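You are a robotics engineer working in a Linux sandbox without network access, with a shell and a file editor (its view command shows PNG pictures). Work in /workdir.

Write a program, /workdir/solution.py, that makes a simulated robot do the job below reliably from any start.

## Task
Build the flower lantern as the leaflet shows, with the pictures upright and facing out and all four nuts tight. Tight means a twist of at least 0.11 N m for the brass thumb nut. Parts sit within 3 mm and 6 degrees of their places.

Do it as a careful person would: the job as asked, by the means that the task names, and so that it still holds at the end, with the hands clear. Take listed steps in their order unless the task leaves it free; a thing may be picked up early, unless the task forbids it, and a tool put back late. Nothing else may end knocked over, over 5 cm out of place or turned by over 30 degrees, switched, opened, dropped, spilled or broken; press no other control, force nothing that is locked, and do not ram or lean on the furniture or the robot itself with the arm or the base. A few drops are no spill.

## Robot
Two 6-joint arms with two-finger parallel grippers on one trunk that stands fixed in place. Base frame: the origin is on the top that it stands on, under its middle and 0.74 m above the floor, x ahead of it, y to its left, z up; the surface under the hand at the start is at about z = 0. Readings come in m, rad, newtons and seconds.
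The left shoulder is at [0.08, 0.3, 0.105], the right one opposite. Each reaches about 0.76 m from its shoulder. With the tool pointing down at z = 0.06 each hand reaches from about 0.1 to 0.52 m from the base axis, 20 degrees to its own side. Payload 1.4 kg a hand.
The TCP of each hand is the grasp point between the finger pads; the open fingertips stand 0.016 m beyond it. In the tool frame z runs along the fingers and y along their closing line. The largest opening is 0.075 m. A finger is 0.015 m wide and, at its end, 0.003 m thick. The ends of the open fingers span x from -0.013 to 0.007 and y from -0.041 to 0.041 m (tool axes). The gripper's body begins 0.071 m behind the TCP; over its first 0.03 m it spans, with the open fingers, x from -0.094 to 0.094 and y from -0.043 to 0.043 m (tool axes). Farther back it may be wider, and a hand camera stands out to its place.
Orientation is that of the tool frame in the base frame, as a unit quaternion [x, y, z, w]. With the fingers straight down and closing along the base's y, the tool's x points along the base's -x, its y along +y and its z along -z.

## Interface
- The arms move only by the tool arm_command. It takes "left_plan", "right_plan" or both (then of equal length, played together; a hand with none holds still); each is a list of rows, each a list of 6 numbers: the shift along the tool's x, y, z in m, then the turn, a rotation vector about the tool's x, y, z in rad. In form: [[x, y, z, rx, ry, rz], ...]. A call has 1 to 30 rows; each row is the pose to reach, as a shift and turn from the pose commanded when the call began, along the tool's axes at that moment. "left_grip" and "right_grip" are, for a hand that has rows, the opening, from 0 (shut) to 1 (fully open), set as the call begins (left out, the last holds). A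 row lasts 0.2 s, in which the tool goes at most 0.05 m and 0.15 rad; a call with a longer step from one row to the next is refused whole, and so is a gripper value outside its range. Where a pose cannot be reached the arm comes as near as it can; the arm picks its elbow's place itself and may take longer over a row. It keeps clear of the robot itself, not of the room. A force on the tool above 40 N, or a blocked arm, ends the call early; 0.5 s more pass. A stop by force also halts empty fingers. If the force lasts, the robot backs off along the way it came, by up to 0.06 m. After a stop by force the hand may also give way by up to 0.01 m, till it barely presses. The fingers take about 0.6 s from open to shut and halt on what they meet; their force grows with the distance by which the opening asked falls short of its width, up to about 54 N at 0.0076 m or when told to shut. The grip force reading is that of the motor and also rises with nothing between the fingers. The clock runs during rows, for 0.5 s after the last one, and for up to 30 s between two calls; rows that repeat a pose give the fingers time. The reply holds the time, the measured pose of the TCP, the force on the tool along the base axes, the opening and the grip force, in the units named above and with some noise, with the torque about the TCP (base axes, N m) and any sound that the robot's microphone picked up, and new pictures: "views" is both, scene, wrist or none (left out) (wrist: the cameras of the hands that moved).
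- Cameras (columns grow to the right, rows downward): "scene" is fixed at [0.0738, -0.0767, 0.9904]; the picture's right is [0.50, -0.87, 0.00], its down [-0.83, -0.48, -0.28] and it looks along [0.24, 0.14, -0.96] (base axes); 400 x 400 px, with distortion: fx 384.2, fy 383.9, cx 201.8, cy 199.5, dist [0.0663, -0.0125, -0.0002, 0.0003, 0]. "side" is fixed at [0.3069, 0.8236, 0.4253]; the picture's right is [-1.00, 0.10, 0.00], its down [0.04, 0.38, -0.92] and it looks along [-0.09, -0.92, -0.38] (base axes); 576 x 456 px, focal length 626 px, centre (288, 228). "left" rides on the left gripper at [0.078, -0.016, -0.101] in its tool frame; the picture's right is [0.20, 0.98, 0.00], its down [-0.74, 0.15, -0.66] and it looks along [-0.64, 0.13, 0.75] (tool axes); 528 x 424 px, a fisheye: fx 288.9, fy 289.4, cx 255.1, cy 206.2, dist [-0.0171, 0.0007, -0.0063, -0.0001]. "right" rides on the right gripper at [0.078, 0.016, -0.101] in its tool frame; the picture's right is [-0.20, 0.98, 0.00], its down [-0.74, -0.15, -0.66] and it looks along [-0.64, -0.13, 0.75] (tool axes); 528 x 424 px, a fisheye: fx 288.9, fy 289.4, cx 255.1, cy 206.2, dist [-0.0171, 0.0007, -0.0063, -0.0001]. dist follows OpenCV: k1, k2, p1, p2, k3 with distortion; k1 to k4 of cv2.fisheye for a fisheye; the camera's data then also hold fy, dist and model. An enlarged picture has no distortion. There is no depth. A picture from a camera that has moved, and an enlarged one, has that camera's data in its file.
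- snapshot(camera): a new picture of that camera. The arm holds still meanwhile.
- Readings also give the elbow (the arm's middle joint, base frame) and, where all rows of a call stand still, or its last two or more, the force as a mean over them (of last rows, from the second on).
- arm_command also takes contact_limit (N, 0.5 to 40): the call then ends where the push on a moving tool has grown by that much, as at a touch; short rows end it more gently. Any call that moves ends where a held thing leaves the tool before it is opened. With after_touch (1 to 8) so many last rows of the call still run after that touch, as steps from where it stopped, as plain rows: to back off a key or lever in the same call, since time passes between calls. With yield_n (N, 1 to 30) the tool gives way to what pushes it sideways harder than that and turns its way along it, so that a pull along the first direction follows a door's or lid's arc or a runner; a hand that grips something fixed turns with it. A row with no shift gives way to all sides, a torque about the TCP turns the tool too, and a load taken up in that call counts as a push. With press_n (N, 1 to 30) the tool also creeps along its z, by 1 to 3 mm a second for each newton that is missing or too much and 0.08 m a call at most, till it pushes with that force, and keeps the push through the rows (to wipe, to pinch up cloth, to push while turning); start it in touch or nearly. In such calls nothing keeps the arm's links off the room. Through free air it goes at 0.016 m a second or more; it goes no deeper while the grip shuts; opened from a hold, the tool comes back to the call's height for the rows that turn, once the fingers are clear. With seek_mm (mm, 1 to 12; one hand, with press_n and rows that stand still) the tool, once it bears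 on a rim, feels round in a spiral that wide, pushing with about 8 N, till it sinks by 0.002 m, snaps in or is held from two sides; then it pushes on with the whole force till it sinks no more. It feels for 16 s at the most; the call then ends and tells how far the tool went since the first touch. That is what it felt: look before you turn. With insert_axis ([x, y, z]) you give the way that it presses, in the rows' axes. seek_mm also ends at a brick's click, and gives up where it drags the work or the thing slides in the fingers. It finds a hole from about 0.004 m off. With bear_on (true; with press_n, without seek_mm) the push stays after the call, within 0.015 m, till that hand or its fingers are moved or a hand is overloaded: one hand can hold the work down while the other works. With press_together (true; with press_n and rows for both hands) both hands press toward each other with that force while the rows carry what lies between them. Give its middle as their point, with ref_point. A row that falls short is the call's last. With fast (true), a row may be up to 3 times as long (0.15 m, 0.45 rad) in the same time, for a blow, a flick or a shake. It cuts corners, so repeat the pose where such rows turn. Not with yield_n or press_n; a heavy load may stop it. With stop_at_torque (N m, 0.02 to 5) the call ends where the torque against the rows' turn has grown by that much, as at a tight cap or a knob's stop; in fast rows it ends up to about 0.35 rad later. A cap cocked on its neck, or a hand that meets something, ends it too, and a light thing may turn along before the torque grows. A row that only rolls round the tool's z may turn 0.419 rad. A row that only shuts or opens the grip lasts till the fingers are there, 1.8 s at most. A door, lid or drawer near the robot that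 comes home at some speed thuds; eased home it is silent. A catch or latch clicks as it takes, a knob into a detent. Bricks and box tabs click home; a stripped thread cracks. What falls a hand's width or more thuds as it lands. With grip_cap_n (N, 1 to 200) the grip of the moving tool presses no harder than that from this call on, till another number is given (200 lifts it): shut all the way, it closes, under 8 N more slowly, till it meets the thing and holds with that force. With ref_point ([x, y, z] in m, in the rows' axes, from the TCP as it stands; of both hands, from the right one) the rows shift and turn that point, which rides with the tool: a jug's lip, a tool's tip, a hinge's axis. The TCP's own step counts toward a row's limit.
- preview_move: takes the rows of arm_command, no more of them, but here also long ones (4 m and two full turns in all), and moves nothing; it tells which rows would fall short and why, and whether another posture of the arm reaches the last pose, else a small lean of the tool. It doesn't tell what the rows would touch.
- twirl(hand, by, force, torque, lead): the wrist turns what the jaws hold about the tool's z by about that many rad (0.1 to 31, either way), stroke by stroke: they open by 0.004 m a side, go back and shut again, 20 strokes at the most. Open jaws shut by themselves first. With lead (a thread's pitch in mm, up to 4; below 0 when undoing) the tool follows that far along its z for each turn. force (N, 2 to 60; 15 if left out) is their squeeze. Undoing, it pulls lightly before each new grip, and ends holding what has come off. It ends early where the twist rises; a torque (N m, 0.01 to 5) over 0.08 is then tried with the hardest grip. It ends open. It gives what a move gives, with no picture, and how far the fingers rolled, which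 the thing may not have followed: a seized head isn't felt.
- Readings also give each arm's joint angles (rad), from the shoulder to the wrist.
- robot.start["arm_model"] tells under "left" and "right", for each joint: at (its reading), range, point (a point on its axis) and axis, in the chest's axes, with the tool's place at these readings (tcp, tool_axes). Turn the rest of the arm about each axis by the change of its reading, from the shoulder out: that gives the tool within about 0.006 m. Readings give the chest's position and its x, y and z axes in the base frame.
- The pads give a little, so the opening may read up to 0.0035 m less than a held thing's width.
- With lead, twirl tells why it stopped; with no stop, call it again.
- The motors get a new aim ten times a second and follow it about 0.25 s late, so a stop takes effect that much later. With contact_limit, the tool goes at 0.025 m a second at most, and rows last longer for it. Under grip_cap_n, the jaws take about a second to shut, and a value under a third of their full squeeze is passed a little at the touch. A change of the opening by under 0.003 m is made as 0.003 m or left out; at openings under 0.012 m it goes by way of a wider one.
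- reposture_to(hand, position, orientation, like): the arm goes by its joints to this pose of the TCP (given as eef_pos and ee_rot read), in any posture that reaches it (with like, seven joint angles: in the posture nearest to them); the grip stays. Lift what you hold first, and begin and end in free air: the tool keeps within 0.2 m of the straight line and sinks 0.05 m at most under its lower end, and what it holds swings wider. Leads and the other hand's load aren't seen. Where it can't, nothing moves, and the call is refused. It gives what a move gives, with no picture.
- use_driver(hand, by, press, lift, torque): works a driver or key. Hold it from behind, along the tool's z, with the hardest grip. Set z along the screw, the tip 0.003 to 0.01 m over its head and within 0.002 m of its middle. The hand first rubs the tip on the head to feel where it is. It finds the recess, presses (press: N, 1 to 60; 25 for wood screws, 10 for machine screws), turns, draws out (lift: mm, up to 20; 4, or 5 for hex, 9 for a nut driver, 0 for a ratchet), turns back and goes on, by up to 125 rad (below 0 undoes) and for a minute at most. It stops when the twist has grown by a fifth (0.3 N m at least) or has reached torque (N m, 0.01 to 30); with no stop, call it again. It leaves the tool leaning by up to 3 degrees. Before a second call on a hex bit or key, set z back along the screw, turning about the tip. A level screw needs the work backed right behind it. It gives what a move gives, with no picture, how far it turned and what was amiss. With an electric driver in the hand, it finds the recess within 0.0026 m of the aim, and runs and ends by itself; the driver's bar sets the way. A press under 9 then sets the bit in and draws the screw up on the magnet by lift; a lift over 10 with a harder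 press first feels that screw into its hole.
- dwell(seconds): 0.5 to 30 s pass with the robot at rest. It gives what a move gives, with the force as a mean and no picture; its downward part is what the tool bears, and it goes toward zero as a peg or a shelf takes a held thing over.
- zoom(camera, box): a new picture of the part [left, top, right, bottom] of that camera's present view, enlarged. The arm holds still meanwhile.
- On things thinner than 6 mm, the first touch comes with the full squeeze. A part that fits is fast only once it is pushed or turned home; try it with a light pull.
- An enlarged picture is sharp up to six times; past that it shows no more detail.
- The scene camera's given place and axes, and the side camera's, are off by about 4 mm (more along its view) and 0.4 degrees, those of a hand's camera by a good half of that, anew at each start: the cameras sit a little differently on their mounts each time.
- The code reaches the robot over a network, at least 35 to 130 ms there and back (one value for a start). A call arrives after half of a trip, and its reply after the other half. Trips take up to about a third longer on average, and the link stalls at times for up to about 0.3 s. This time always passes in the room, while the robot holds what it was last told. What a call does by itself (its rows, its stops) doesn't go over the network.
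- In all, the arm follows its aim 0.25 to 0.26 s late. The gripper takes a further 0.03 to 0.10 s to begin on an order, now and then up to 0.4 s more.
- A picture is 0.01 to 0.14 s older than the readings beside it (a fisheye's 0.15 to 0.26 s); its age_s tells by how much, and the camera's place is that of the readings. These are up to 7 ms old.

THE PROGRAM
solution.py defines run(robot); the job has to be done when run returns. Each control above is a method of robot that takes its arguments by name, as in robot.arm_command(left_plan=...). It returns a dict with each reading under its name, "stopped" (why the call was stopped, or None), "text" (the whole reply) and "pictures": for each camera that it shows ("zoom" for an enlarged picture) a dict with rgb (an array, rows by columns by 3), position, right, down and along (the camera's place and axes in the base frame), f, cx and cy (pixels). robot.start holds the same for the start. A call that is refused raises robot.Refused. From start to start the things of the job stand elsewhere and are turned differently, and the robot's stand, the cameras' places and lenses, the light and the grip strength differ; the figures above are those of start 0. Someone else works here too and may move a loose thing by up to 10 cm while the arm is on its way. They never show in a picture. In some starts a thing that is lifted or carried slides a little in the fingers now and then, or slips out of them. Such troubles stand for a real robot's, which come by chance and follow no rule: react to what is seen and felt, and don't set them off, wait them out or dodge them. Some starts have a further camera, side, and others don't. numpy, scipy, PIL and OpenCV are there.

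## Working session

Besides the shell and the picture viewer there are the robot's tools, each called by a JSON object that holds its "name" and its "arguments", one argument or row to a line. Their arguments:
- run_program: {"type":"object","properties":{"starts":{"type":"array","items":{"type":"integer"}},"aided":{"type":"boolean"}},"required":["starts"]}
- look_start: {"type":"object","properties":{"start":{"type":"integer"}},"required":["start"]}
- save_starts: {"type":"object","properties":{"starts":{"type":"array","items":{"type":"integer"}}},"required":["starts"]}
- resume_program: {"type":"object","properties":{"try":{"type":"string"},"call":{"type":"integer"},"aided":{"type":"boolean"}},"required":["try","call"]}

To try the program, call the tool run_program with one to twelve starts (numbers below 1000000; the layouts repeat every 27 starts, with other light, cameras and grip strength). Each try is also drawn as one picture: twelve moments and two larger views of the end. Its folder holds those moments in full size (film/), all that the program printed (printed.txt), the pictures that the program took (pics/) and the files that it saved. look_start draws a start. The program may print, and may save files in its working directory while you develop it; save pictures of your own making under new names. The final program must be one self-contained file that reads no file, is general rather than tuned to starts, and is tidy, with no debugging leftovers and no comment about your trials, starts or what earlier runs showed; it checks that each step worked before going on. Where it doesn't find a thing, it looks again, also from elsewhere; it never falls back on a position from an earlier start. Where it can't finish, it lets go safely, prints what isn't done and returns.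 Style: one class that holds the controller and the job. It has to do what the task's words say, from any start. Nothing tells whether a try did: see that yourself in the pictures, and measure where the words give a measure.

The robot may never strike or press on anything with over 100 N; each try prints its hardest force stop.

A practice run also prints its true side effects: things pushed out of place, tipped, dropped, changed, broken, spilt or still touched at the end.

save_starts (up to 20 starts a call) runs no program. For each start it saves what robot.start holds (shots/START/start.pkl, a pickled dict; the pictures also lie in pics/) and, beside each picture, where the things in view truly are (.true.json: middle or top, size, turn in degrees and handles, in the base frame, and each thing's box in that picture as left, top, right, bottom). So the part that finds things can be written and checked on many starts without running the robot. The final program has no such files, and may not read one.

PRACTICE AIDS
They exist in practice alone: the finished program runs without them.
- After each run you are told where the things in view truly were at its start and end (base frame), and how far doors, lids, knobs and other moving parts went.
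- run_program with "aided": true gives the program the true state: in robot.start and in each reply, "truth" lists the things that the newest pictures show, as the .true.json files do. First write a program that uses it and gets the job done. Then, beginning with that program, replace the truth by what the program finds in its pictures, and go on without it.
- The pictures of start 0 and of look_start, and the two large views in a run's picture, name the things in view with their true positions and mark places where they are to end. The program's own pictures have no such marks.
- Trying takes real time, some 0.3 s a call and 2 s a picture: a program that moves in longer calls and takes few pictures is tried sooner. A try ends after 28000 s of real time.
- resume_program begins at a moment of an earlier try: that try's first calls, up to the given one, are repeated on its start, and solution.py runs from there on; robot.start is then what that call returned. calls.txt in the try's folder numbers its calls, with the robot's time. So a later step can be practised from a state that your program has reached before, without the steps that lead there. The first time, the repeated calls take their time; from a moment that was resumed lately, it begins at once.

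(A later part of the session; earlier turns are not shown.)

```bash
cd /workdir/dev; cat p1_arm.py
```

```text
    # ------------------------------------------------------------------ kinematics and the arms' errors

    @staticmethod
    def forward(arm, q):
        """The tool's poses for joint angles."""
        q, s = np.moveaxis(q, -1, 0), arm.side
        return (pose(FOOT * [1, s, 1]) @ spin(2, -s * q[0]) @ pose(X * SHOULDER) @ spin(1, q[1]) @ pose(Z * UPPER)
                @ spin(1, q[2] - BEND) @ pose(Z * FORE) @ spin(1, q[3] + BEND) @ pose(Z * WRIST)
                @ spin(0, -s * (q[4] - np.pi / 2)) @ spin(2, -s * q[5]) @ pose(TOOL))

    @staticmethod
    def joints(arm, tools):
        """The joint angles for tool poses; beyond the arm's reach, the elbow's is out of range."""
        s = arm.side
        x, y, z = np.moveaxis(tools[..., :3, 3] - tools[..., :3, :3] @ TOOL - FOOT * [1, s, 1], -1, 0)
        swing = np.arctan2(y, x)
        rest = spin(2, -swing) @ tools
        pitch, sway = np.arctan2(rest[..., 0, 2], rest[..., 2, 2]) % (2 * np.pi), -np.arcsin(np.clip(rest[..., 1, 2], -1, 1))
        rest = spin(0, -sway) @ spin(1, -pitch) @ rest
        out, up = np.hypot(x, y) - SHOULDER - WRIST * np.sin(pitch), z - WRIST * np.cos(pitch)
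        elbow = np.arccos(np.clip((out ** 2 + up ** 2 - UPPER ** 2 - FORE ** 2) / (2 * UPPER * FORE), -1, 1))
        shoulder = np.arctan2(out, up) - np.arctan2(FORE * np.sin(elbow), UPPER + FORE * np.cos(elbow))
        elbow = elbow + BEND
        return np.stack([-s * swing, shoulder, elbow, pitch - shoulder - elbow, np.pi / 2 - s * sway,
                         -s * np.arctan2(rest[..., 1, 0], rest[..., 0, 0])], -1)

    @staticmethod
    def slack(q):
        return np.minimum(q - Q_MIN, Q_MAX - q).min(-1)

    @staticmethod
    def joint_error(arm, q, error):
        pitches = np.cumsum(q[..., 1:4], -1) - [0, BEND, 0]
        levers = np.cumsum((np.sin(pitches) * [UPPER, FORE, 0.15])[..., ::-1], -1)[..., ::-1]
        total = error[OFFSET] + error[GAIN] * (q - Q_USUAL) + error[LASH] * arm.lash + error[PLAY]
        total[..., 1:4] += error[SAG] * (levers - [0.3, 0.27, 0.03])
        return total

    @staticmethod
    def foot_error(arm, error):
        foot = FOOT * [1, arm.side, 1]
        return pose(foot + error[FOOT_ERROR][:3], error[FOOT_ERROR][3:]) @ pose(-foot)

    def tool(self, arm, q=None, error=None):
        """Where the tool truly is, now or at other readings."""
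        q, error = arm.q if q is None else q, arm.error if error is None else error
        return self.foot_error(arm, error) @ self.forward(arm, q + self.joint_error(arm, q, error))

    def eye(self, arm, error=None):
        """Where a hand's camera truly is."""
        error = arm.error if error is None else error
        return self.tool(arm, error=error) @ arm.mount @ pose(error[MOUNT][:3], error[MOUNT][3:])

    def aim(self, arm, tools):
        """The readings at which the tool truly has these poses."""
        q = self.joints(arm, inverse(self.foot_error(arm, arm.error)) @ tools)
        return q - self.joint_error(arm, q - self.joint_error(arm, q, arm.error), arm.error)

    def eye_slope(self, arm):
        eye = self.eye(arm)
        return np.array([gap(eye, self.eye(arm, arm.error + step)) for step in 1e-5 * np.eye(len(arm.error))]).T / 1e-5

    def eye_cov(self, arm):
        slope = self.eye_slope(arm)
        return slope @ arm.cov @ slope.T

    def learn(self, arm, eye, information):
        """Updates an arm's error model with a measured pose of its camera (an iterated Kalman step)."""
        before, noise = arm.error, inverse(information + np.eye(6)) + spread(0.05 * MM, 0.02 * DEG)
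        for _ in range(2):
            slope = self.eye_slope(arm)
            gain = arm.cov @ slope.T @ inverse(slope @ arm.cov @ slope.T + noise)
            arm.error = before + gain @ (gap(self.eye(arm), eye) + slope @ (arm.error - before))
        cov = arm.cov - gain @ slope @ arm.cov
        arm.cov = (cov + cov.T) / 2

    def set_reading(self, arm, read):
        """Takes a new reading of the tool; the joints' play is forgotten as they move."""
        arm.read, q = read, self.joints(arm, read)
        if arm.q is not None:
            keep = np.ones(len(arm.error))
            keep[PLAY] = np.exp(-np.maximum(abs(q - arm.q) - 0.001, 0) / 0.15 - 0.002)
            arm.error = arm.error * keep
            arm.cov = arm.cov * np.outer(keep, keep) + np.diag((1 - keep ** 2) * ERROR_SIZES ** 2)
            arm.lash = np.clip(arm.lash + (q - arm.q) / np.maximum(-arm.error[LASH], BACKLASH), -1, 1)
        arm.q = q

    # ------------------------------------------------------------------ moving

    def take_readings(self, reply):
        self.stopped = reply.get("stopped")
        for name, arm in self.arms.items():
            self.set_reading(arm, pose(reply[name + "_eef_pos"], Rotation.from_quat(reply[name + "_ee_rot"]).as_matrix()))
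            arm.opening, arm.force, arm.torque = (np.array(reply[f"{name}_{key}"]) for key in ("opening", "contact_force", "torque"))

    def send(self, arm, reads, width=None, **options):
        """Commands a row of poses, given as readings. Returns whether the robot went through with them."""
        if width is not None:
            arm.width = min(width, FULL_OPENING)
            options[arm.name + "_grip"] = arm.width / FULL_OPENING
        for first in range(0, len(reads), 30):
            steps = inverse(arm.command) @ reads[first:first + 30]
            rows = np.c_[steps[:, :3, 3], Rotation.from_matrix(steps[:, :3, :3]).as_rotvec()]
            self.take_readings(self.robot.arm_command(**{arm.name + "_plan": rows.tolist()}, **options))
            if self.stopped:
                arm.command, arm.bias = arm.read, np.zeros(6)
                return False
            arm.command = reads[first:first + 30][-1]
        return True

    def follow(self, arm, corners, stride=0.045, hold=1, **options):
        """Moves along straight lines between joint angles, in rows no longer than a stride."""
        path, most = [self.joints(arm, arm.command)], 0.435 if options.get("fast") else 0.135
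        for corner in corners:
            count = 1
            while True:
                leg = np.linspace(path[-1], corner, count + 1)
                reads = self.forward(arm, leg)
                turns = Rotation.from_matrix(reads[:-1, :3, :3].transpose(0, 2, 1) @ reads[1:, :3, :3]).magnitude()
                longest = max(np.linalg.norm(np.diff(reads[:, :3, 3], axis=0), axis=1).max() / stride, turns.max() / most)
                if longest <= 1:
                    break
                count = max(count + 1, int(count * longest))
            path += list(leg[1:])
        return self.send(arm, self.forward(arm, np.array(path[1:] + path[-1:] * hold)), **options)

    def glide(self, arm, *targets, stride=0.015, lead=1.0, **options):
        """Moves the tool along straight lines, leading each joint by what its backlash and friction hold back."""
        stops = [self.tool(arm), *targets]
        path = self.aim(arm, np.concatenate([line(a, b, stride, 0.11) for a, b in itertools.pairwise(stops)]))
        if self.slack(path).min() < -0.004:
            raise Trouble("a pose is out of reach")
        way = np.tanh((np.diff(np.r_[[arm.q], path], axis=0) * (len(path) / 0.0015)) ** 3)
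        arm.goal = path[-1] + (arm.lash - way[-1]) * arm.error[LASH]
        path += (arm.lash - way) * arm.error[LASH] + lead * STICTION * way + arm.bias
        return self.follow(arm, np.clip(path, Q_MIN, Q_MAX), **options)

    def settle(self, arm, target, within, points=((0, 0, 0),), axes=np.eye(4), tries=10):
        """Repeats a move till some points of the tool frame are in place, within a length along each axis.

        Returns whether they came near, and were not held up by something.
        """
        def miss():
            return np.linalg.norm((place(self.tool(arm), points) - place(target, points)) @ axes[:3, :3] / within, axis=1).max()

        bias = arm.bias
        for attempt in range(tries):
            if miss() < 1 + attempt / tries:
                return True
            self.glide(arm, target, lead=0.6, hold=0)
            arm.bias = np.clip(arm.bias + 0.3 * np.clip(arm.goal - arm.q, -0.005, 0.005), -0.02, 0.02)
        if miss() > 3:
            arm.bias = bias
        return miss() <= 3

    def grip(self, arm, width, force=200, rows=2):
        """Opens or shuts the fingers where they are."""
        self.send(arm, np.array([arm.command] * rows), width, grip_cap_n=force)

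    # ------------------------------------------------------------------ keeping clear

    def floor(self, points):
        """The height of the mat, or of the bare top, under some points."""
        return MAT_TOP * (abs(place(inverse(self.mat), points)[..., :2]) < MAT_HALF).all(-1)

    def obstacles(self, skip=()):
        """Points on everything that stands in the way."""
        clouds = [place(thing.pose, thing.shape.dots) for thing in self.things
                  if thing.state != "held" and not any(thing is other for other in skip)]
        return np.concatenate(clouds + [POLE, self.ceiling])

    def clearance(self, parts, cloud, floor=True):
        """The least distance of shapes, each at a row of poses, from a cloud of points, the floor and the leaflet."""
        least = 0.03
        for shape, poses in parts:
            corners = shape.corners @ poses[:, :3, :3].transpose(0, 2, 1) + poses[:, None, :3, 3]
            on_mat = place(inverse(self.mat), corners)
            over = (abs(on_mat[..., :2]) < MAT_HALF + 0.003).all(-1)
            leaflet = (MAT_HALF[0] + LEAFLET_GAP - on_mat[..., 0]) * np.cos(LEAFLET_LEAN) + corners[..., 2] * np.sin(LEAFLET_LEAN)
            least = min(least, leaflet.min(), (corners[..., 2] - over * MAT_TOP).min() + (0.002 if floor else 0.03))
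            for at, low, high in zip(poses, corners.min(1) - least, corners.max(1) + least):
                near = cloud[((cloud > low) & (cloud < high)).all(1)]
                if len(near):
                    local = np.c_[(near - at[:3, 3]) @ at[:3, :3], np.ones(len(near))].T
                    least = min(least, *((planes @ local).max(0).min() for planes in shape.solids))
                if least < 0:
                    return least
        return least

    def hand_clearance(self, arm, tools, cloud, width=None):
        """The clearance of a hand at a row of poses, with what it holds unless another opening is given."""
        parts = [(gripper_shape(arm.side, round((arm.opening if width is None else width) / MM)), tools)]
        if arm.held and width is None:
            parts.append((arm.held.shape, tools @ arm.in_hand))
        return self.clearance(parts, cloud)

    def route(self, arm, goal, width):
        """The corners of the shortest way to some joint angles through a roadmap, keeping clear of everything."""
        ends, cloud = np.array([arm.q, goal]), self.obstacles()
        heights = np.array([0.02, 0.04, 0.07, 0.1, 0.14, 0.2])
        raised = self.aim(arm, np.concatenate([pose(Z * height) @ self.tool(arm, ends) for height in heights]))
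        swung = np.concatenate([ends - np.eye(6)[1] * height / 0.33 for height in heights])
        scattered = np.repeat(swung, 8, axis=0) + self.rng.normal(size=(8 * len(swung), 6)) * [0.12, 0.1, 0.15, 0.2, 0.15, 0.2]
        between = np.r_[raised, swung, scattered]
        between = np.r_[ends, between[self.slack(between) > 0.01]]
        room = np.array([self.hand_clearance(arm, self.tool(arm, q)[None], cloud, width) for q in between])
        for margin in (0.014, 0.005):
            nodes = between[np.r_[True, True, room[2:] > margin]]
            enough = np.r_[np.minimum(room[:2] - 0.001, margin), np.full(len(nodes) - 2, margin)]
            lengths, free = np.linalg.norm((nodes[:, None] - nodes) * LEVERS, axis=2) + 0.02, set()

            def is_free(i, j):
                tools = self.tool(arm, np.linspace(nodes[i], nodes[j], int(lengths[i, j] / 0.008)))
                return all(self.hand_clearance(arm, tools[k::6], cloud, width) >= min(enough[i], enough[j])
                           for k in (3, 0, 5, 2, 4, 1) if k < len(tools))

            for _ in range(400):
                before, way = dijkstra(lengths, indices=1, return_predecessors=True)[1], [0]
                if before[0] < 0:
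                    break
                while way[-1] != 1:
                    way.append(before[way[-1]])
                for i, j in itertools.pairwise(way):
                    if (i, j) not in free and not is_free(i, j):
                        lengths[i, j] = lengths[j, i] = 0
                        break
                    free.add((i, j))
                else:
                    return nodes[way[1:]]
        raise Trouble(f"the {arm.name} hand finds no free way")

    def travel(self, arm, target, width=None):
        """Goes to a pose round everything that stands in the way."""
        goal = self.aim(arm, target)
        if self.slack(goal) < 0:
            raise Trouble("a pose is out of reach")
        if not self.follow(arm, self.route(arm, goal, width) + arm.bias, width=width):
            raise Trouble(f"the {arm.name} hand was stopped on its way")
```

```bash
cd /workdir/dev; cat p2_see.py
```

```text
    # ------------------------------------------------------------------ cameras

    @staticmethod
    def make_view(camera, picture):
        u, _, vt = np.linalg.svd(np.array([picture["right"], picture["down"], picture["along"]], float).T)
        read = pose(picture["position"], u @ vt)
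        rgb = cv2.GaussianBlur(np.asarray(picture["rgb"], np.float32), (0, 0), 0.8)
        return Record(camera=camera, rgb=rgb, read=read, pose=read, model=picture.get("model"),
                      dist=picture.get("dist"), f=np.array([picture["f"], picture.get("fy", picture["f"])]),
                      c=np.array([picture["cx"], picture["cy"]]) - 0.5, size=np.array(rgb.shape[1::-1]),
                      fields={}, hand=[])

    @staticmethod
    def project(view, points):
        p = (np.asarray(points, float) - view.pose[:3, 3]) @ view.pose[:3, :3]
        if view.model == "fisheye":
            angle = np.arctan2(np.linalg.norm(p[..., :2], axis=-1), p[..., 2])[..., None]
            return unit(p[..., :2]) * angle * (1 + view.dist[0] * angle ** 2) * view.f + view.c
        flat = p[..., :2] / np.maximum(p[..., 2:], 1e-4)
        if view.model:
            flat = flat * (1 + view.dist[0] * np.minimum((flat ** 2).sum(-1, keepdims=True), 1))
        return flat * view.f + view.c

    @staticmethod
    def rays(view, pixels):
        """The directions, in the camera's axes, of pixels of an enlarged picture."""
        flat = (np.asarray(pixels, float) - view.c) / view.f
        return unit(np.concatenate([flat, np.ones_like(flat[..., :1])], -1))

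    def on_level(self, view, pixels, z):
        rays = self.rays(view, pixels) @ view.pose[:3, :3].T
        return view.pose[:3, 3] + rays * (z - view.pose[2, 3]) / np.minimum(rays[..., 2:], -1e-3)

    @staticmethod
    def sample(image, pixels):
        pixels = np.asarray(pixels, np.float32)
        return cv2.remap(image, pixels if pixels.ndim == 3 else pixels[None], None, cv2.INTER_LINEAR,
                         borderMode=cv2.BORDER_REPLICATE)

    @staticmethod
    def is_green(rgb):
        r, g, b = np.moveaxis(rgb + 4, -1, 0)
        return (g > 1.2 * r) & (g > 1.02 * b) & (b > 0.85 * r)

    # ------------------------------------------------------------------ a camera's place, from the mat's grid

    def grid_points(self, view):
        """Rays to points on the grid's lines, and for each the mat's axis that its line crosses."""
        green = self.is_green(cv2.GaussianBlur(view.rgb, (0, 0), 1.0))
        green = cv2.erode(green.astype(np.uint8), np.ones((5, 5), np.uint8), borderValue=0)
        rows, columns = np.nonzero(green[::6, ::6])
        pixels, axes = [np.zeros((0, 2))], [np.zeros(0, int)]
        seen = place(inverse(self.mat), self.on_level(view, np.c_[columns, rows] * 6, MAT_TOP))[:, :2]
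        seen = seen[(abs(seen) < MAT_HALF + 0.03).all(1)]
        if len(seen) > 30 and np.ptp(seen, axis=0).min() > 0.01:
            grey, step = np.log(view.rgb.sum(-1) + 20), 0.4 * MM
            for axis in (0, 1):
                def pixel(a, b):
                    return self.project(view, self.mat[:3, 3] + a[..., None] * self.mat[:3, axis]
                                        + b[..., None] * self.mat[:3, 1 - axis]).astype(np.float32)
                across = np.arange(seen[:, axis].min(), seen[:, axis].max(), step)
                along = np.arange(seen[:, 1 - axis].min(), seen[:, 1 - axis].max(), MM)
                flat = pixel(*np.meshgrid(across, along))
                free = cv2.erode(cv2.remap(green, flat, None, cv2.INTER_NEAREST), np.ones((7, 11), np.uint8),
                                 borderValue=0)[::4] > 0
                level = cv2.blur(self.sample(grey, flat), (1, 7))[::4]
                level = ndimage.gaussian_filter1d(level, 1.3, axis=1)
                left, right = level - np.roll(level, 4, 1), level - np.roll(level, -4, 1)
                ridge = left + right
                i, j = np.nonzero((free & (np.minimum(left, right) > 0.012)
                                   & (ridge == cv2.dilate(ridge, np.ones((1, 41), np.uint8))))[:, 1:-1])
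                a, b, c = ridge[i, j], ridge[i, j + 1], ridge[i, j + 2]
                pixels.append(pixel(across[j + 1] + 0.5 * step * (a - c) / np.minimum(a - 2 * b + c, -1e-6), along[::4][i]))
                axes.append(np.full(len(i), axis))
        return self.rays(view, np.concatenate(pixels)), np.concatenate(axes)

    def grid_misfit(self, camera, rays, axes):
        """How far each grid point lies from its line, the change of that with the camera's pose, and its range."""
        directions, across = rays @ camera[:3, :3].T, self.mat[:3, :3].T[axes]
        reach = directions * (camera[2, 3] - MAT_TOP) / np.maximum(-directions[:, 2:], 1e-3)
        coordinate = ((camera[:3, 3] + reach - self.mat[:3, 3]) * across).sum(1) + axes * PITCH / 2
        index = np.floor(coordinate / PITCH)
        odd = np.where(axes == 0, np.isin(index, ODD_LINES[0]), np.isin(index, ODD_LINES[1]))
        slope = across - np.outer((directions * across).sum(1) / np.minimum(directions[:, 2], -1e-3), Z)
        return (coordinate - (index + 0.5) * PITCH + (odd - 0.5) * 0.48 * MM, np.c_[slope, np.cross(reach, slope)],
                np.linalg.norm(reach, axis=1) * np.linalg.norm(slope, axis=1))

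    def fit_grid(self, view, prior):
        """The camera's pose that puts the grid points on the lines, with its information matrix; or None."""
        rays, axes = self.grid_points(view)
        if min(np.sum(axes == 0), np.sum(axes == 1)) < 8 or len(axes) < 40:
            return None
        some = self.rng.permutation(len(axes))[:240]
        count = int(np.clip(2e7 * np.trace(prior[3:, 3:]) - 200, 1, 12000))
        steps = self.rng.normal(size=(count, 6)) @ np.linalg.cholesky(prior).T
        steps[0] = 0
        turned = Rotation.from_rotvec(steps[:, 3:]).as_matrix().transpose(0, 2, 1)
        directions = (rays[some] @ view.pose[:3, :3].T @ turned @ self.mat[:3, :3]).astype(np.float32)
        phase = (directions[:, np.arange(len(some)), axes[some]] / np.maximum(-directions[..., 2], 0.05)
                 * (view.pose[2, 3] + steps[:, 2:3] - MAT_TOP).astype(np.float32) * np.float32(2 * np.pi / PITCH))
        member = np.eye(2)[axes[some]]
        order = np.argsort(-np.hypot(np.cos(phase) @ member, np.sin(phase) @ member).sum(1))
        best, hold = None, np.linalg.inv(prior) / 25
        for step in steps[order[:4]]:
            camera = nudge(view.pose, step)
            wave = np.exp(2j * np.pi * self.grid_misfit(camera, rays, axes)[0] / PITCH) @ np.eye(2)[axes]
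            camera[:3, 3] -= self.mat[:3, :2] @ np.angle(wave) * PITCH / (2 * np.pi)
            for width in np.array([3, 2, 1.5, 1, 0.7, 0.5, 0.4, 0.3, 0.3]) * MM:
                misfit, slope, distance = self.grid_misfit(camera, rays, axes)
                noise = np.hypot(0.25 * distance / view.f[0], 0.05 * MM)
                weight = (1 + (misfit / np.maximum(width, 2 * noise)) ** 2) ** -2 / noise ** 2
                information = slope.T @ (slope * weight[:, None])
                camera = nudge(camera, -np.linalg.solve(information + hold, slope.T @ (weight * misfit)))
            share = np.mean(abs(misfit) < np.minimum(3 * noise, 1.2 * MM))
            if share > 0.6 and (best is None or share > best.share):
                best = Record(pose=camera, information=information / 4, share=share)
        if best:
            lines = np.round((best.pose[:3, 3] - view.pose[:3, 3]) @ self.mat[:3, :2] / PITCH)
            best.pose[:3, 3] -= self.mat[:3, :2] @ lines * PITCH
        return best

    # ------------------------------------------------------------------ a part's place, from its edges

    @staticmethod
    def hidden(eye, points, blockers):
        """Which points lie behind or in one of the blockers: each a pose, the planes of a solid and a margin."""
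        covered = np.zeros(len(points), bool)
        for at, planes, margin in blockers:
            normals = planes[:, :3] @ at[:3, :3].T
            start = normals @ (eye - at[:3, 3]) + planes[:, 3] - margin
            rate = (points - eye) @ normals.T + 1e-12
            cut = -start / rate
            enter, leave = np.where(rate < 0, cut, 0).max(1), np.where(rate > 0, cut, 9).min(1)
            covered |= (enter < leave) & (leave > 0) & (enter < 1 - 2.5 * MM / np.linalg.norm(points - eye, axis=1))
        return covered

    def outline(self, view, edges, at, blockers=None):
        """A shape's edge samples in a view: which show, their pixels, normals and motion with the pose."""
        eye, axes = view.pose[:3, 3], at[:3, :3].T
        points, along, face_a, face_b = place(at, edges[:, :3]), *(edges[:, i:i + 3] @ axes for i in (3, 6, 9))
        sight = eye - points
        sees_a, sees_b = [(unit(sight) * face).sum(1) for face in (face_a, face_b)]
        is_barrel, outward = ~edges[:, 6:9].any(1), unit(np.cross(along, sight))
        sign = np.where(is_barrel, edges[:, 11], np.sign((outward * (face_a + face_b)).sum(1)))
        bulge = np.where((~is_barrel & (np.minimum(sees_a, sees_b) > 0))[:, None], unit(face_a + face_b), outward * sign[:, None])
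        points = points + edges[:, 12:] * (bulge - (face_a + face_b) * ~is_barrel[:, None])
        pixels = self.project(view, points)
        local = (points - eye) @ view.pose[:3, :3]
        depth = np.maximum(local[:, 2], 1e-3)
        shift = (view.pose[:3, :2].T - (local[:, :2] / depth[:, None])[..., None] * view.pose[:3, 2]) * (view.f[0] / depth)[:, None, None]
        tangent = (shift @ along[..., None])[..., 0]
        scale = view.f[0] / depth
        shows = ((is_barrel | (np.maximum(sees_a, sees_b) > 0.1)) & (depth > 0.02) & (np.linalg.norm(tangent, axis=1) > 0.25 * scale)
                 & (pixels > 3).all(1) & (pixels < view.size - 4).all(1))
        if blockers and shows.any():
            shows[shows] = ~self.hidden(eye, points[shows], blockers)
        return Record(shows=shows, points=points, pixels=pixels, normals=unit(tangent[:, ::-1] * [1, -1]), scale=scale,
                      motion=np.concatenate([shift, np.cross((points - at[:3, 3])[:, None], shift)], -1))

    @staticmethod
    def edge_field(view, blur):
        """Thin edges as vectors of twice their direction, blurred so that a clear edge still peaks at about 1."""
        if 0 not in view.fields:
            dx, dy = [cv2.Sobel(view.rgb, cv2.CV_32F, i, 1 - i) / 8 for i in (1, 0)]
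            tensor = cv2.GaussianBlur(np.dstack([(dx * dx - dy * dy).sum(-1), (2 * dx * dy).sum(-1)]), (0, 0), 0.8)
            size = np.sqrt(np.hypot(tensor[..., 0], tensor[..., 1])) + 1e-6
            angle = 0.5 * np.arctan2(tensor[..., 1], tensor[..., 0])
            here = np.dstack(np.meshgrid(*[np.arange(n, dtype=np.float32) for n in view.size]))
            across = np.dstack([np.cos(angle), np.sin(angle)])
            crest = np.all([size >= cv2.remap(size, here + s * across, None, cv2.INTER_LINEAR) for s in (1, -1)], axis=0)
            view.grain = float(np.median(size))
            floor = 3.5 * view.grain + 0.008 * view.rgb.sum(-1)
            view.fields[0] = tensor * (crest / (size ** 2 + floor ** 2))[..., None]
        if blur not in view.fields:
            field = cv2.GaussianBlur(view.fields[0], (0, 0), blur) * 2.5 * blur
            view.fields[blur] = field / np.maximum(np.hypot(field[..., :1], field[..., 1:]), 1)
        return view.fields[blur]

    def search(self, views, edges, at, prior, blockers):
        """The pose within the prior whose edges meet the most edges in the pictures, by annealed sampling."""
        root, seen = np.linalg.cholesky(prior), []
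        for view, blocking in zip(views, blockers):
            trace = self.outline(view, edges, at, blocking)
            some = self.rng.permutation(np.flatnonzero(trace.shows))[:220]
            if len(some) > 5:
                (nx, ny), motion = trace.normals[some].T, trace.motion[some] @ root
                seen.append((view, trace.pixels[some], motion, np.c_[nx * nx - ny * ny, 2 * nx * ny].astype(np.float32),
                             np.sqrt((motion ** 2).sum((1, 2)).mean())))
        if not seen:
            return at
        kept, width, widest = np.zeros((1, 6)), 1.3, max(entry[4] for entry in seen)
        while True:
            count = 1500 if len(kept) == 1 else 500
            draws = np.r_[kept, kept[self.rng.integers(len(kept), size=count)] + width * self.rng.normal(size=(count, 6))]
            score = 0
            for view, pixels, motion, double, extent in seen:
                field = self.edge_field(view, min((1.2, 2.0, 3.5, 6.0), key=lambda b: abs(b - 0.25 * width * extent)))
                moved = pixels + (draws @ motion.reshape(-1, 6).T).reshape(len(draws), -1, 2)
                score = score + np.maximum((self.sample(field, moved) * double).sum(-1), 0).sum(1)
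            score = score / sum(len(entry[1]) for entry in seen) - 0.004 * (draws ** 2).sum(1)
            kept, width = draws[np.argsort(-score)[:25]], width * 0.55
            if width * widest < 1.0:
                return nudge(at, root @ kept[0])

    def match(self, view, trace, reach):
        """For the samples that show: the offset in pixels to the nearest clear edge, and how clear it is."""
        self.edge_field(view, 0)
        pixels, normals = trace.pixels[trace.shows], trace.normals[trace.shows]
        offsets = np.arange(-reach - 2, reach + 2.1, 0.5)
        track = pixels[:, None] + offsets[:, None] * normals[:, None]
        rows = [self.sample(view.rgb, track + s * normals[:, None, ::-1] * [1, -1]) for s in (-1.5, 0, 1.5)]
        profile = sum(rows) / 3
        across = np.linalg.norm(profile[:, 3:] - profile[:, :-3], axis=-1) / 1.5
        along = np.linalg.norm(rows[0] - rows[2], axis=-1)[:, 2:-1] / 3
        floor = 2.5 * view.grain + 0.005 * profile.sum(-1)[:, 2:-1]
        clear = (across ** 2 / (across ** 2 + floor ** 2) * (across > 1.5 * along))[:, 1:-1]
        a, b, c = across[:, :-2], across[:, 1:-1], across[:, 2:]
        where = offsets[2:-3] + 0.25 + 0.25 * (a - c) / np.minimum(a - 2 * b + c, -1e-6)
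        peak = (b >= a) & (b > c) & (b > 0.25 * b.max(1, keepdims=True))
        pick = np.arange(len(b)), np.argmax(peak * clear * np.exp(-0.5 * np.minimum((where / reach) ** 2, 50)), axis=1)
        return np.clip(where[pick], -20, 20), (peak * clear)[pick]

    def fit_edges(self, views, edges, at, prior, blockers):
        """Fits a shape's pose to the pictures: the pose, its covariance and the share of its edges that were met."""
        mean, hold, at = at, np.linalg.inv(prior), self.search(views, edges, at, prior, blockers)
        showing = [self.outline(view, edges, at, blocking).shows for view, blocking in zip(views, blockers)]
        for reach in (4.0, 3.0, 2.5, 2.0, 2.0, 2.0):
            information, pull, met = hold.copy(), hold @ gap(at, mean), [np.zeros(0)]
            for view, shows in zip(views, showing):
                trace = self.outline(view, edges, at)
                trace.shows &= shows
                if trace.shows.any():
                    offset, clear = self.match(view, trace, reach)
                    noise = np.hypot(0.35, 0.08 * MM * trace.scale[trace.shows])
                    weight = clear ** 2 / (1 + (offset / (0.75 * reach * noise)) ** 2) ** 2 / (2 * noise) ** 2
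                    slope = (trace.normals[trace.shows, None] @ trace.motion[trace.shows])[:, 0]
                    information += slope.T @ (slope * weight[:, None])
                    pull += slope.T @ (weight * offset)
                    met.append((clear > 0.4) & (abs(offset) < 0.4 + 1.6 * noise))
            at = nudge(at, np.linalg.solve(information, pull))
        met = np.concatenate(met)
        return Record(pose=at, cov=np.linalg.inv(information), count=len(met), share=met.sum() / max(len(met), 12))
```

```bash
cd /workdir/dev; cat p3_look.py p6_find.py p7_top.py
```

```text
    # ------------------------------------------------------------------ looking

    def zoom(self, lens, points):
        """An enlarged picture that shows some points, as far as the camera sees them; or None."""
        pixels = self.project(lens, points)
        low, high = np.clip(pixels.min(0) - 4, 0, lens.size), np.clip(pixels.max(0) + 4, 0, lens.size)
        if (high - low).min() < 6:
            return None
        side = np.clip((high - low).max(), lens.size.max() / 6, 330)
        corner = np.clip((low + high - side) / 2, 0.5, lens.size - side - 0.5)
        reply = self.robot.zoom(camera=lens.camera, box=[*corner.tolist(), *(corner + side).tolist()])
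        return self.make_view(lens.camera, reply["pictures"]["zoom"])

    def look(self, arm, *subjects):
        """Pictures from a hand's camera: a wide one that places it on the grid, and one of each set of points."""
        time.sleep(0.25)
        lens = arm.lens
        lens.pose = self.eye(arm)
        spots = place(self.mat, MAT_SPOTS)
        pixels = self.project(lens, spots)
        spots = spots[((pixels > [60, 0]) & (pixels < lens.size - [60, 100])).all(1)]
        spots = spots[~self.hidden(lens.pose[:3, 3], spots, self.blockers() + self.hand_blockers(arm))]
        spots = spots[np.argsort(np.linalg.norm(spots - lens.pose[:3, 3], axis=1))[:120]]
        wide = self.zoom(lens, spots) if len(spots) > 5 else None
        views = [view for view in [wide] + [self.zoom(lens, points) for points in subjects] if view]
        if not views:
            return []
        arm.looks += 1
        arm.mount = nudge(arm.mount, gap(arm.mount, inverse(arm.read) @ views[0].read) / arm.looks)
        self.set_reading(arm, views[0].read @ inverse(arm.mount))
        if wide:
            wide.pose, prior = self.eye(arm), self.eye_cov(arm) + spread(0.1 * MM, 0.03 * DEG)
            fit = self.fit_grid(wide, prior)
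            if fit:
                self.anchor(arm, wide, fit, prior)
        for view in views:
            view.pose, view.hand = self.eye(arm), self.hand_blockers(arm)
        return views

    def anchor(self, arm, view, fit, prior):
        """Settles which lines of the grid a camera sees, and learns from that where it is.

        Where the arm's model leaves a doubt, the green has to end at the mat's outline.
        """
        def outline_met(at):
            view.pose = at
            inside, outside, beyond = [place(self.mat, [MAT_EDGES[:, :3] + MAT_EDGES[:, 6:9] * out * MM]) for out in (-5, 5, 15)]
            return np.sum(self.paint(view, green, inside) * self.paint(view, ~green, outside)
                          - self.paint(view, green, outside) - self.paint(view, green, beyond))

        poses = [pose(self.mat[:3, :2] @ cells * PITCH) @ fit.pose for cells in itertools.product(range(-4, 5), repeat=2)]
        steps, green = np.array([gap(view.pose, at) for at in poses]), self.is_green(view.rgb)
        misses = (steps @ inverse(prior + inverse(fit.information + np.eye(6))) * steps).sum(1)
        best, second = np.argsort(misses)[:2]
        if misses[second] < 4 * misses[best] + 60:
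            scores = np.array([outline_met(at) for at in poses]) - 0.1 * misses
            second, best = np.argsort(scores)[-2:]
            if scores[best] < scores[second] + 6:
                return
        if misses[best] > 25:
            arm.cov[PLAY, PLAY] += np.eye(6) * (0.3 * DEG) ** 2
        self.learn(arm, poses[best], fit.information)
        arm.anchors += 1

    def blockers(self, skip=None):
        """The solids of the things, which may hide something from a camera."""
        held = {id(arm.held): self.held_pose(arm) for arm in self.arms.values() if arm.held}
        return [(held.get(id(thing), thing.pose), planes, 0.5 * MM)
                for thing in self.things if thing is not skip for planes in thing.shape.solids]

    def hand_blockers(self, arm):
        return [(self.tool(arm), planes, 1.5 * MM) for planes in gripper_shape(arm.side, round(arm.opening / MM)).solids[:5]]

    def fit(self, thing, views, at, prior):
        """Fits a thing's edges in the pictures, starting from a pose."""
        blockers = self.blockers(thing) + [(at, planes, -0.8 * MM) for planes in thing.shape.solids]
        return self.fit_edges(views, thing.shape.edges, at, prior, [blockers + view.hand for view in views])

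    def vantages(self, arm, points, weights):
        """Poses from which a hand's camera looks at some points, and for each which of them it shows well."""
        count, radial = 1500, points - FOOT * [1, arm.side, 1]
        pick = self.rng.choice(len(points), size=count, p=weights / weights.sum())
        tools = leaning([0, 0, 0], np.arctan2(radial[pick, 1], radial[pick, 0]) + self.rng.normal(0, 0.9, count),
                        self.rng.uniform(-0.1, 0.6, count)) @ spin(0, self.rng.uniform(-0.25, 0.25, count))
        tools[:, :3, 3] = points[pick] - np.einsum("nij,nj->ni", tools[:, :3, :3], arm.mount[:3, 3] + np.outer(
            self.rng.uniform(0.17, 0.4, count), unit(np.array([-0.33, 0, 0.94]))))
        cloud, tools = self.obstacles(), tools[self.slack(self.aim(arm, tools)) > 0.07]
        clear = (tool for tool in tools if self.hand_clearance(arm, tool[None], cloud) > 0.025)
        tools, shown = np.array(list(itertools.islice(clear, 150))), []
        for arm.lens.pose in tools @ arm.mount if len(tools) else []:
            pixels, sight = self.project(arm.lens, points), arm.lens.pose[:3, 3] - points
            shown.append(((pixels > [105, 10]) & (pixels < [415, 215])).all(1) * np.clip(
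                (0.55 - np.linalg.norm(sight, axis=1)) / 0.15, 0, 1) * (unit(sight)[:, 2] > 0.45))
        return tools, np.reshape(shown, (len(tools), len(points)))

    def scan(self, arm, tool, shown):
        """Takes a hand to a vantage and keeps its picture of the table for the search for parts."""
        self.travel(arm, tool, None if arm.held else FULL_OPENING)
        spots = place(self.mat, TABLE_SPOTS)
        anchors, views = arm.anchors, self.look(arm, np.r_[spots[shown > 0], spots[shown > 0] + 0.09 * Z])
        if arm.anchors > anchors or anchors >= ANCHORS:
            self.views += views[-1:]
            self.unseen *= 1 - 0.6 * shown * ~self.hidden(self.eye(arm)[:3, 3], spots + 0.01 * Z, self.blockers())

    def calibrate(self, arm):
        """Learns an arm's errors from views of the mat out of postures that differ widely."""
        on_mat = (abs(TABLE_SPOTS[:, :2]) < MAT_HALF - 0.02).all(1)
        tools, shown = self.vantages(arm, place(self.mat, TABLE_SPOTS), 1.0 * on_mat)
        angles, grid, novelty = self.aim(arm, tools), np.minimum(shown @ on_mat / 70, 1) ** 2, np.full(len(tools), 2.0)
        for _ in range(2 * ANCHORS):
            index = np.argmax(grid * novelty * np.sqrt(shown @ (self.unseen * (on_mat + 0.3))))
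            self.scan(arm, tools[index], shown[index])
            if arm.anchors >= ANCHORS:
                return
            novelty = np.minimum(novelty, np.linalg.norm((angles - angles[index]) * [2, 1, 1, 2, 2, 1], axis=1))
        raise Trouble(f"the {arm.name} camera cannot be placed on the mat's grid")

    def explore(self):
        """Looks where the table has been seen the least, with the hand that sees the most of that."""
        options = []
        for arm in self.arms.values():
            tools, shown = self.vantages(arm, place(self.mat, TABLE_SPOTS), self.unseen)
            gains = shown @ self.unseen * (2 if arm is self.working else 1)
            options += [(gains[i], arm.name, tools[i], shown[i]) for i in np.argsort(gains)[-1:]]
        _, name, tool, shown = max(options, key=lambda option: option[0])
        known = self.arms[name].anchors >= ANCHORS
        self.call_up(self.arms[name])
        if known:
            self.scan(self.arms[name], tool, shown)

    def rise(self, arm):
        """Lifts a hand straight out of whatever it is among."""
        at = self.tool(arm)
        lifted = pose(Z * max(0.0, min(0.03, 0.145 - at[2, 3]))) @ at
        high = leaning([*at[:2, 3], 0.23], np.arctan2(-at[1, 0], -at[0, 0]), 27 * DEG)
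        self.follow(arm, np.clip(self.aim(arm, np.r_[line(at, lifted, 0.03), line(lifted, high, 0.03)]), Q_MIN, Q_MAX),
                    hold=0, width=FULL_OPENING)

    # ------------------------------------------------------------------ finding the mat and the parts

    def place_mat(self, views):
        """Puts the mat where green ends along the most of its outline. Returns the share of the outline that is seen."""
        step, best = 0.004, 0.0
        cells = np.stack(np.meshgrid(np.arange(-0.1, 0.9, step), np.arange(-1, 1, step), [MAT_TOP], indexing="ij"), -1)[:, :, 0]
        green = np.max([self.paint(view, self.is_green(view.rgb), cells) for view in views], axis=0)
        offsets = np.moveaxis(np.mgrid[-90:91, -90:91], 0, -1) * step
        for yaw in np.arange(-30, 30.1, 0.5) * DEG:
            outside = (abs(offsets @ turn(Z * yaw)[:2, :2]) - MAT_HALF).max(-1) / 0.012
            kernel = -outside * np.exp(-outside ** 2)
            score = cv2.filter2D(green, -1, kernel / kernel[kernel > 0].sum(), borderType=cv2.BORDER_CONSTANT)
            if score.max() > best:
                best, self.mat = score.max(), pose(cells.reshape(-1, 3)[score.argmax()], Z * yaw)
        return best

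    def paint(self, view, mask, points):
        """A mask's values where a view shows some points; zero outside the picture."""
        return self.sample(np.pad(mask.astype(np.float32), 1), self.project(view, points) + 1)

    def find_mat(self):
        """Clears both hands away and finds the mat, in pictures from before and after that."""
        def picture(camera):
            return self.make_view(camera, self.robot.snapshot(camera=camera)["pictures"][camera])

        fixed, riding = [self.make_view("scene", self.robot.start["pictures"]["scene"])], []
        for arm in self.arms.values():
            self.rise(arm)
            riding.append(picture(arm.name))
            self.follow(arm, [PARKED])
        fixed.append(picture("scene"))
        if self.place_mat(fixed) < 0.4 and self.place_mat(fixed + riding) < 0.25:
            raise Trouble("the mat is not in sight")
        spots = place(self.mat, TABLE_SPOTS)
        beyond = np.linalg.norm(np.maximum(abs(TABLE_SPOTS[:, :2]) - MAT_HALF, 0), axis=1)
        self.unseen, self.ceiling = np.exp(-beyond / 0.12) * (spots[:, 0] > 0), spots + Z * ROD_TOP

    # ------------------------------------------------------------------ the job

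    def fasten(self, nut):
        """Screws a nut tight, with the hand that is at work if that does it about as well as the other."""
        axis = (self.base.pose @ nut.seat)[:3, 3] + Z * NUT_START
        strokes = [stroke for arm in self.arms.values() if (stroke := self.plan_stroke(arm, axis))]
        if not strokes:
            raise Trouble("a nut cannot be turned where it is")
        stroke = max(strokes, key=lambda stroke: stroke.pace * (1.5 if stroke.arm is self.working else 1))
        arm, tool = stroke.arm, stroke.tools[len(stroke.tools) // 2]
        self.call_up(arm)
        if np.linalg.norm((self.tool(arm) - tool)[:3, 3]) > 0.02:
            self.travel(arm, self.above(arm, tool, 0.02), HANDLING["nut"].gape)
        self.screw(arm, nut)

    def advance(self, kind):
        """Takes the next step toward having all parts of a kind in the lantern."""
        for nut in self.placed("nut"):
            if nut.twist < TWIST_ENOUGH:
                return self.fasten(nut)
        for part in sorted(self.loose(kind), key=lambda thing: thing.pose[0, 3]):
            if kind == "nut" and tilt_of(part.pose) > 30 * DEG:
                plan = self.plan_tipping(part)
                if plan:
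                    return self.set_aside(plan)
                continue
            plan = self.plan_seating(part)
            if not self.steered and (not plan or plan.cost > dict(panel=2.9 if self.placed("panel") else 9, nut=4.3).get(kind, 9)):
                steering = self.plan_steering(part)
                if steering:
                    self.steered = True
                    return self.steer(steering)
            if plan:
                self.steered = False
                return self.install(plan)
        raise Trouble(f"no {kind} can be brought to its place")

    def done(self, kind):
        return sum(kind != "nut" or part.twist >= TWIST_ENOUGH for part in self.placed(kind)) == COUNTS[kind]
```

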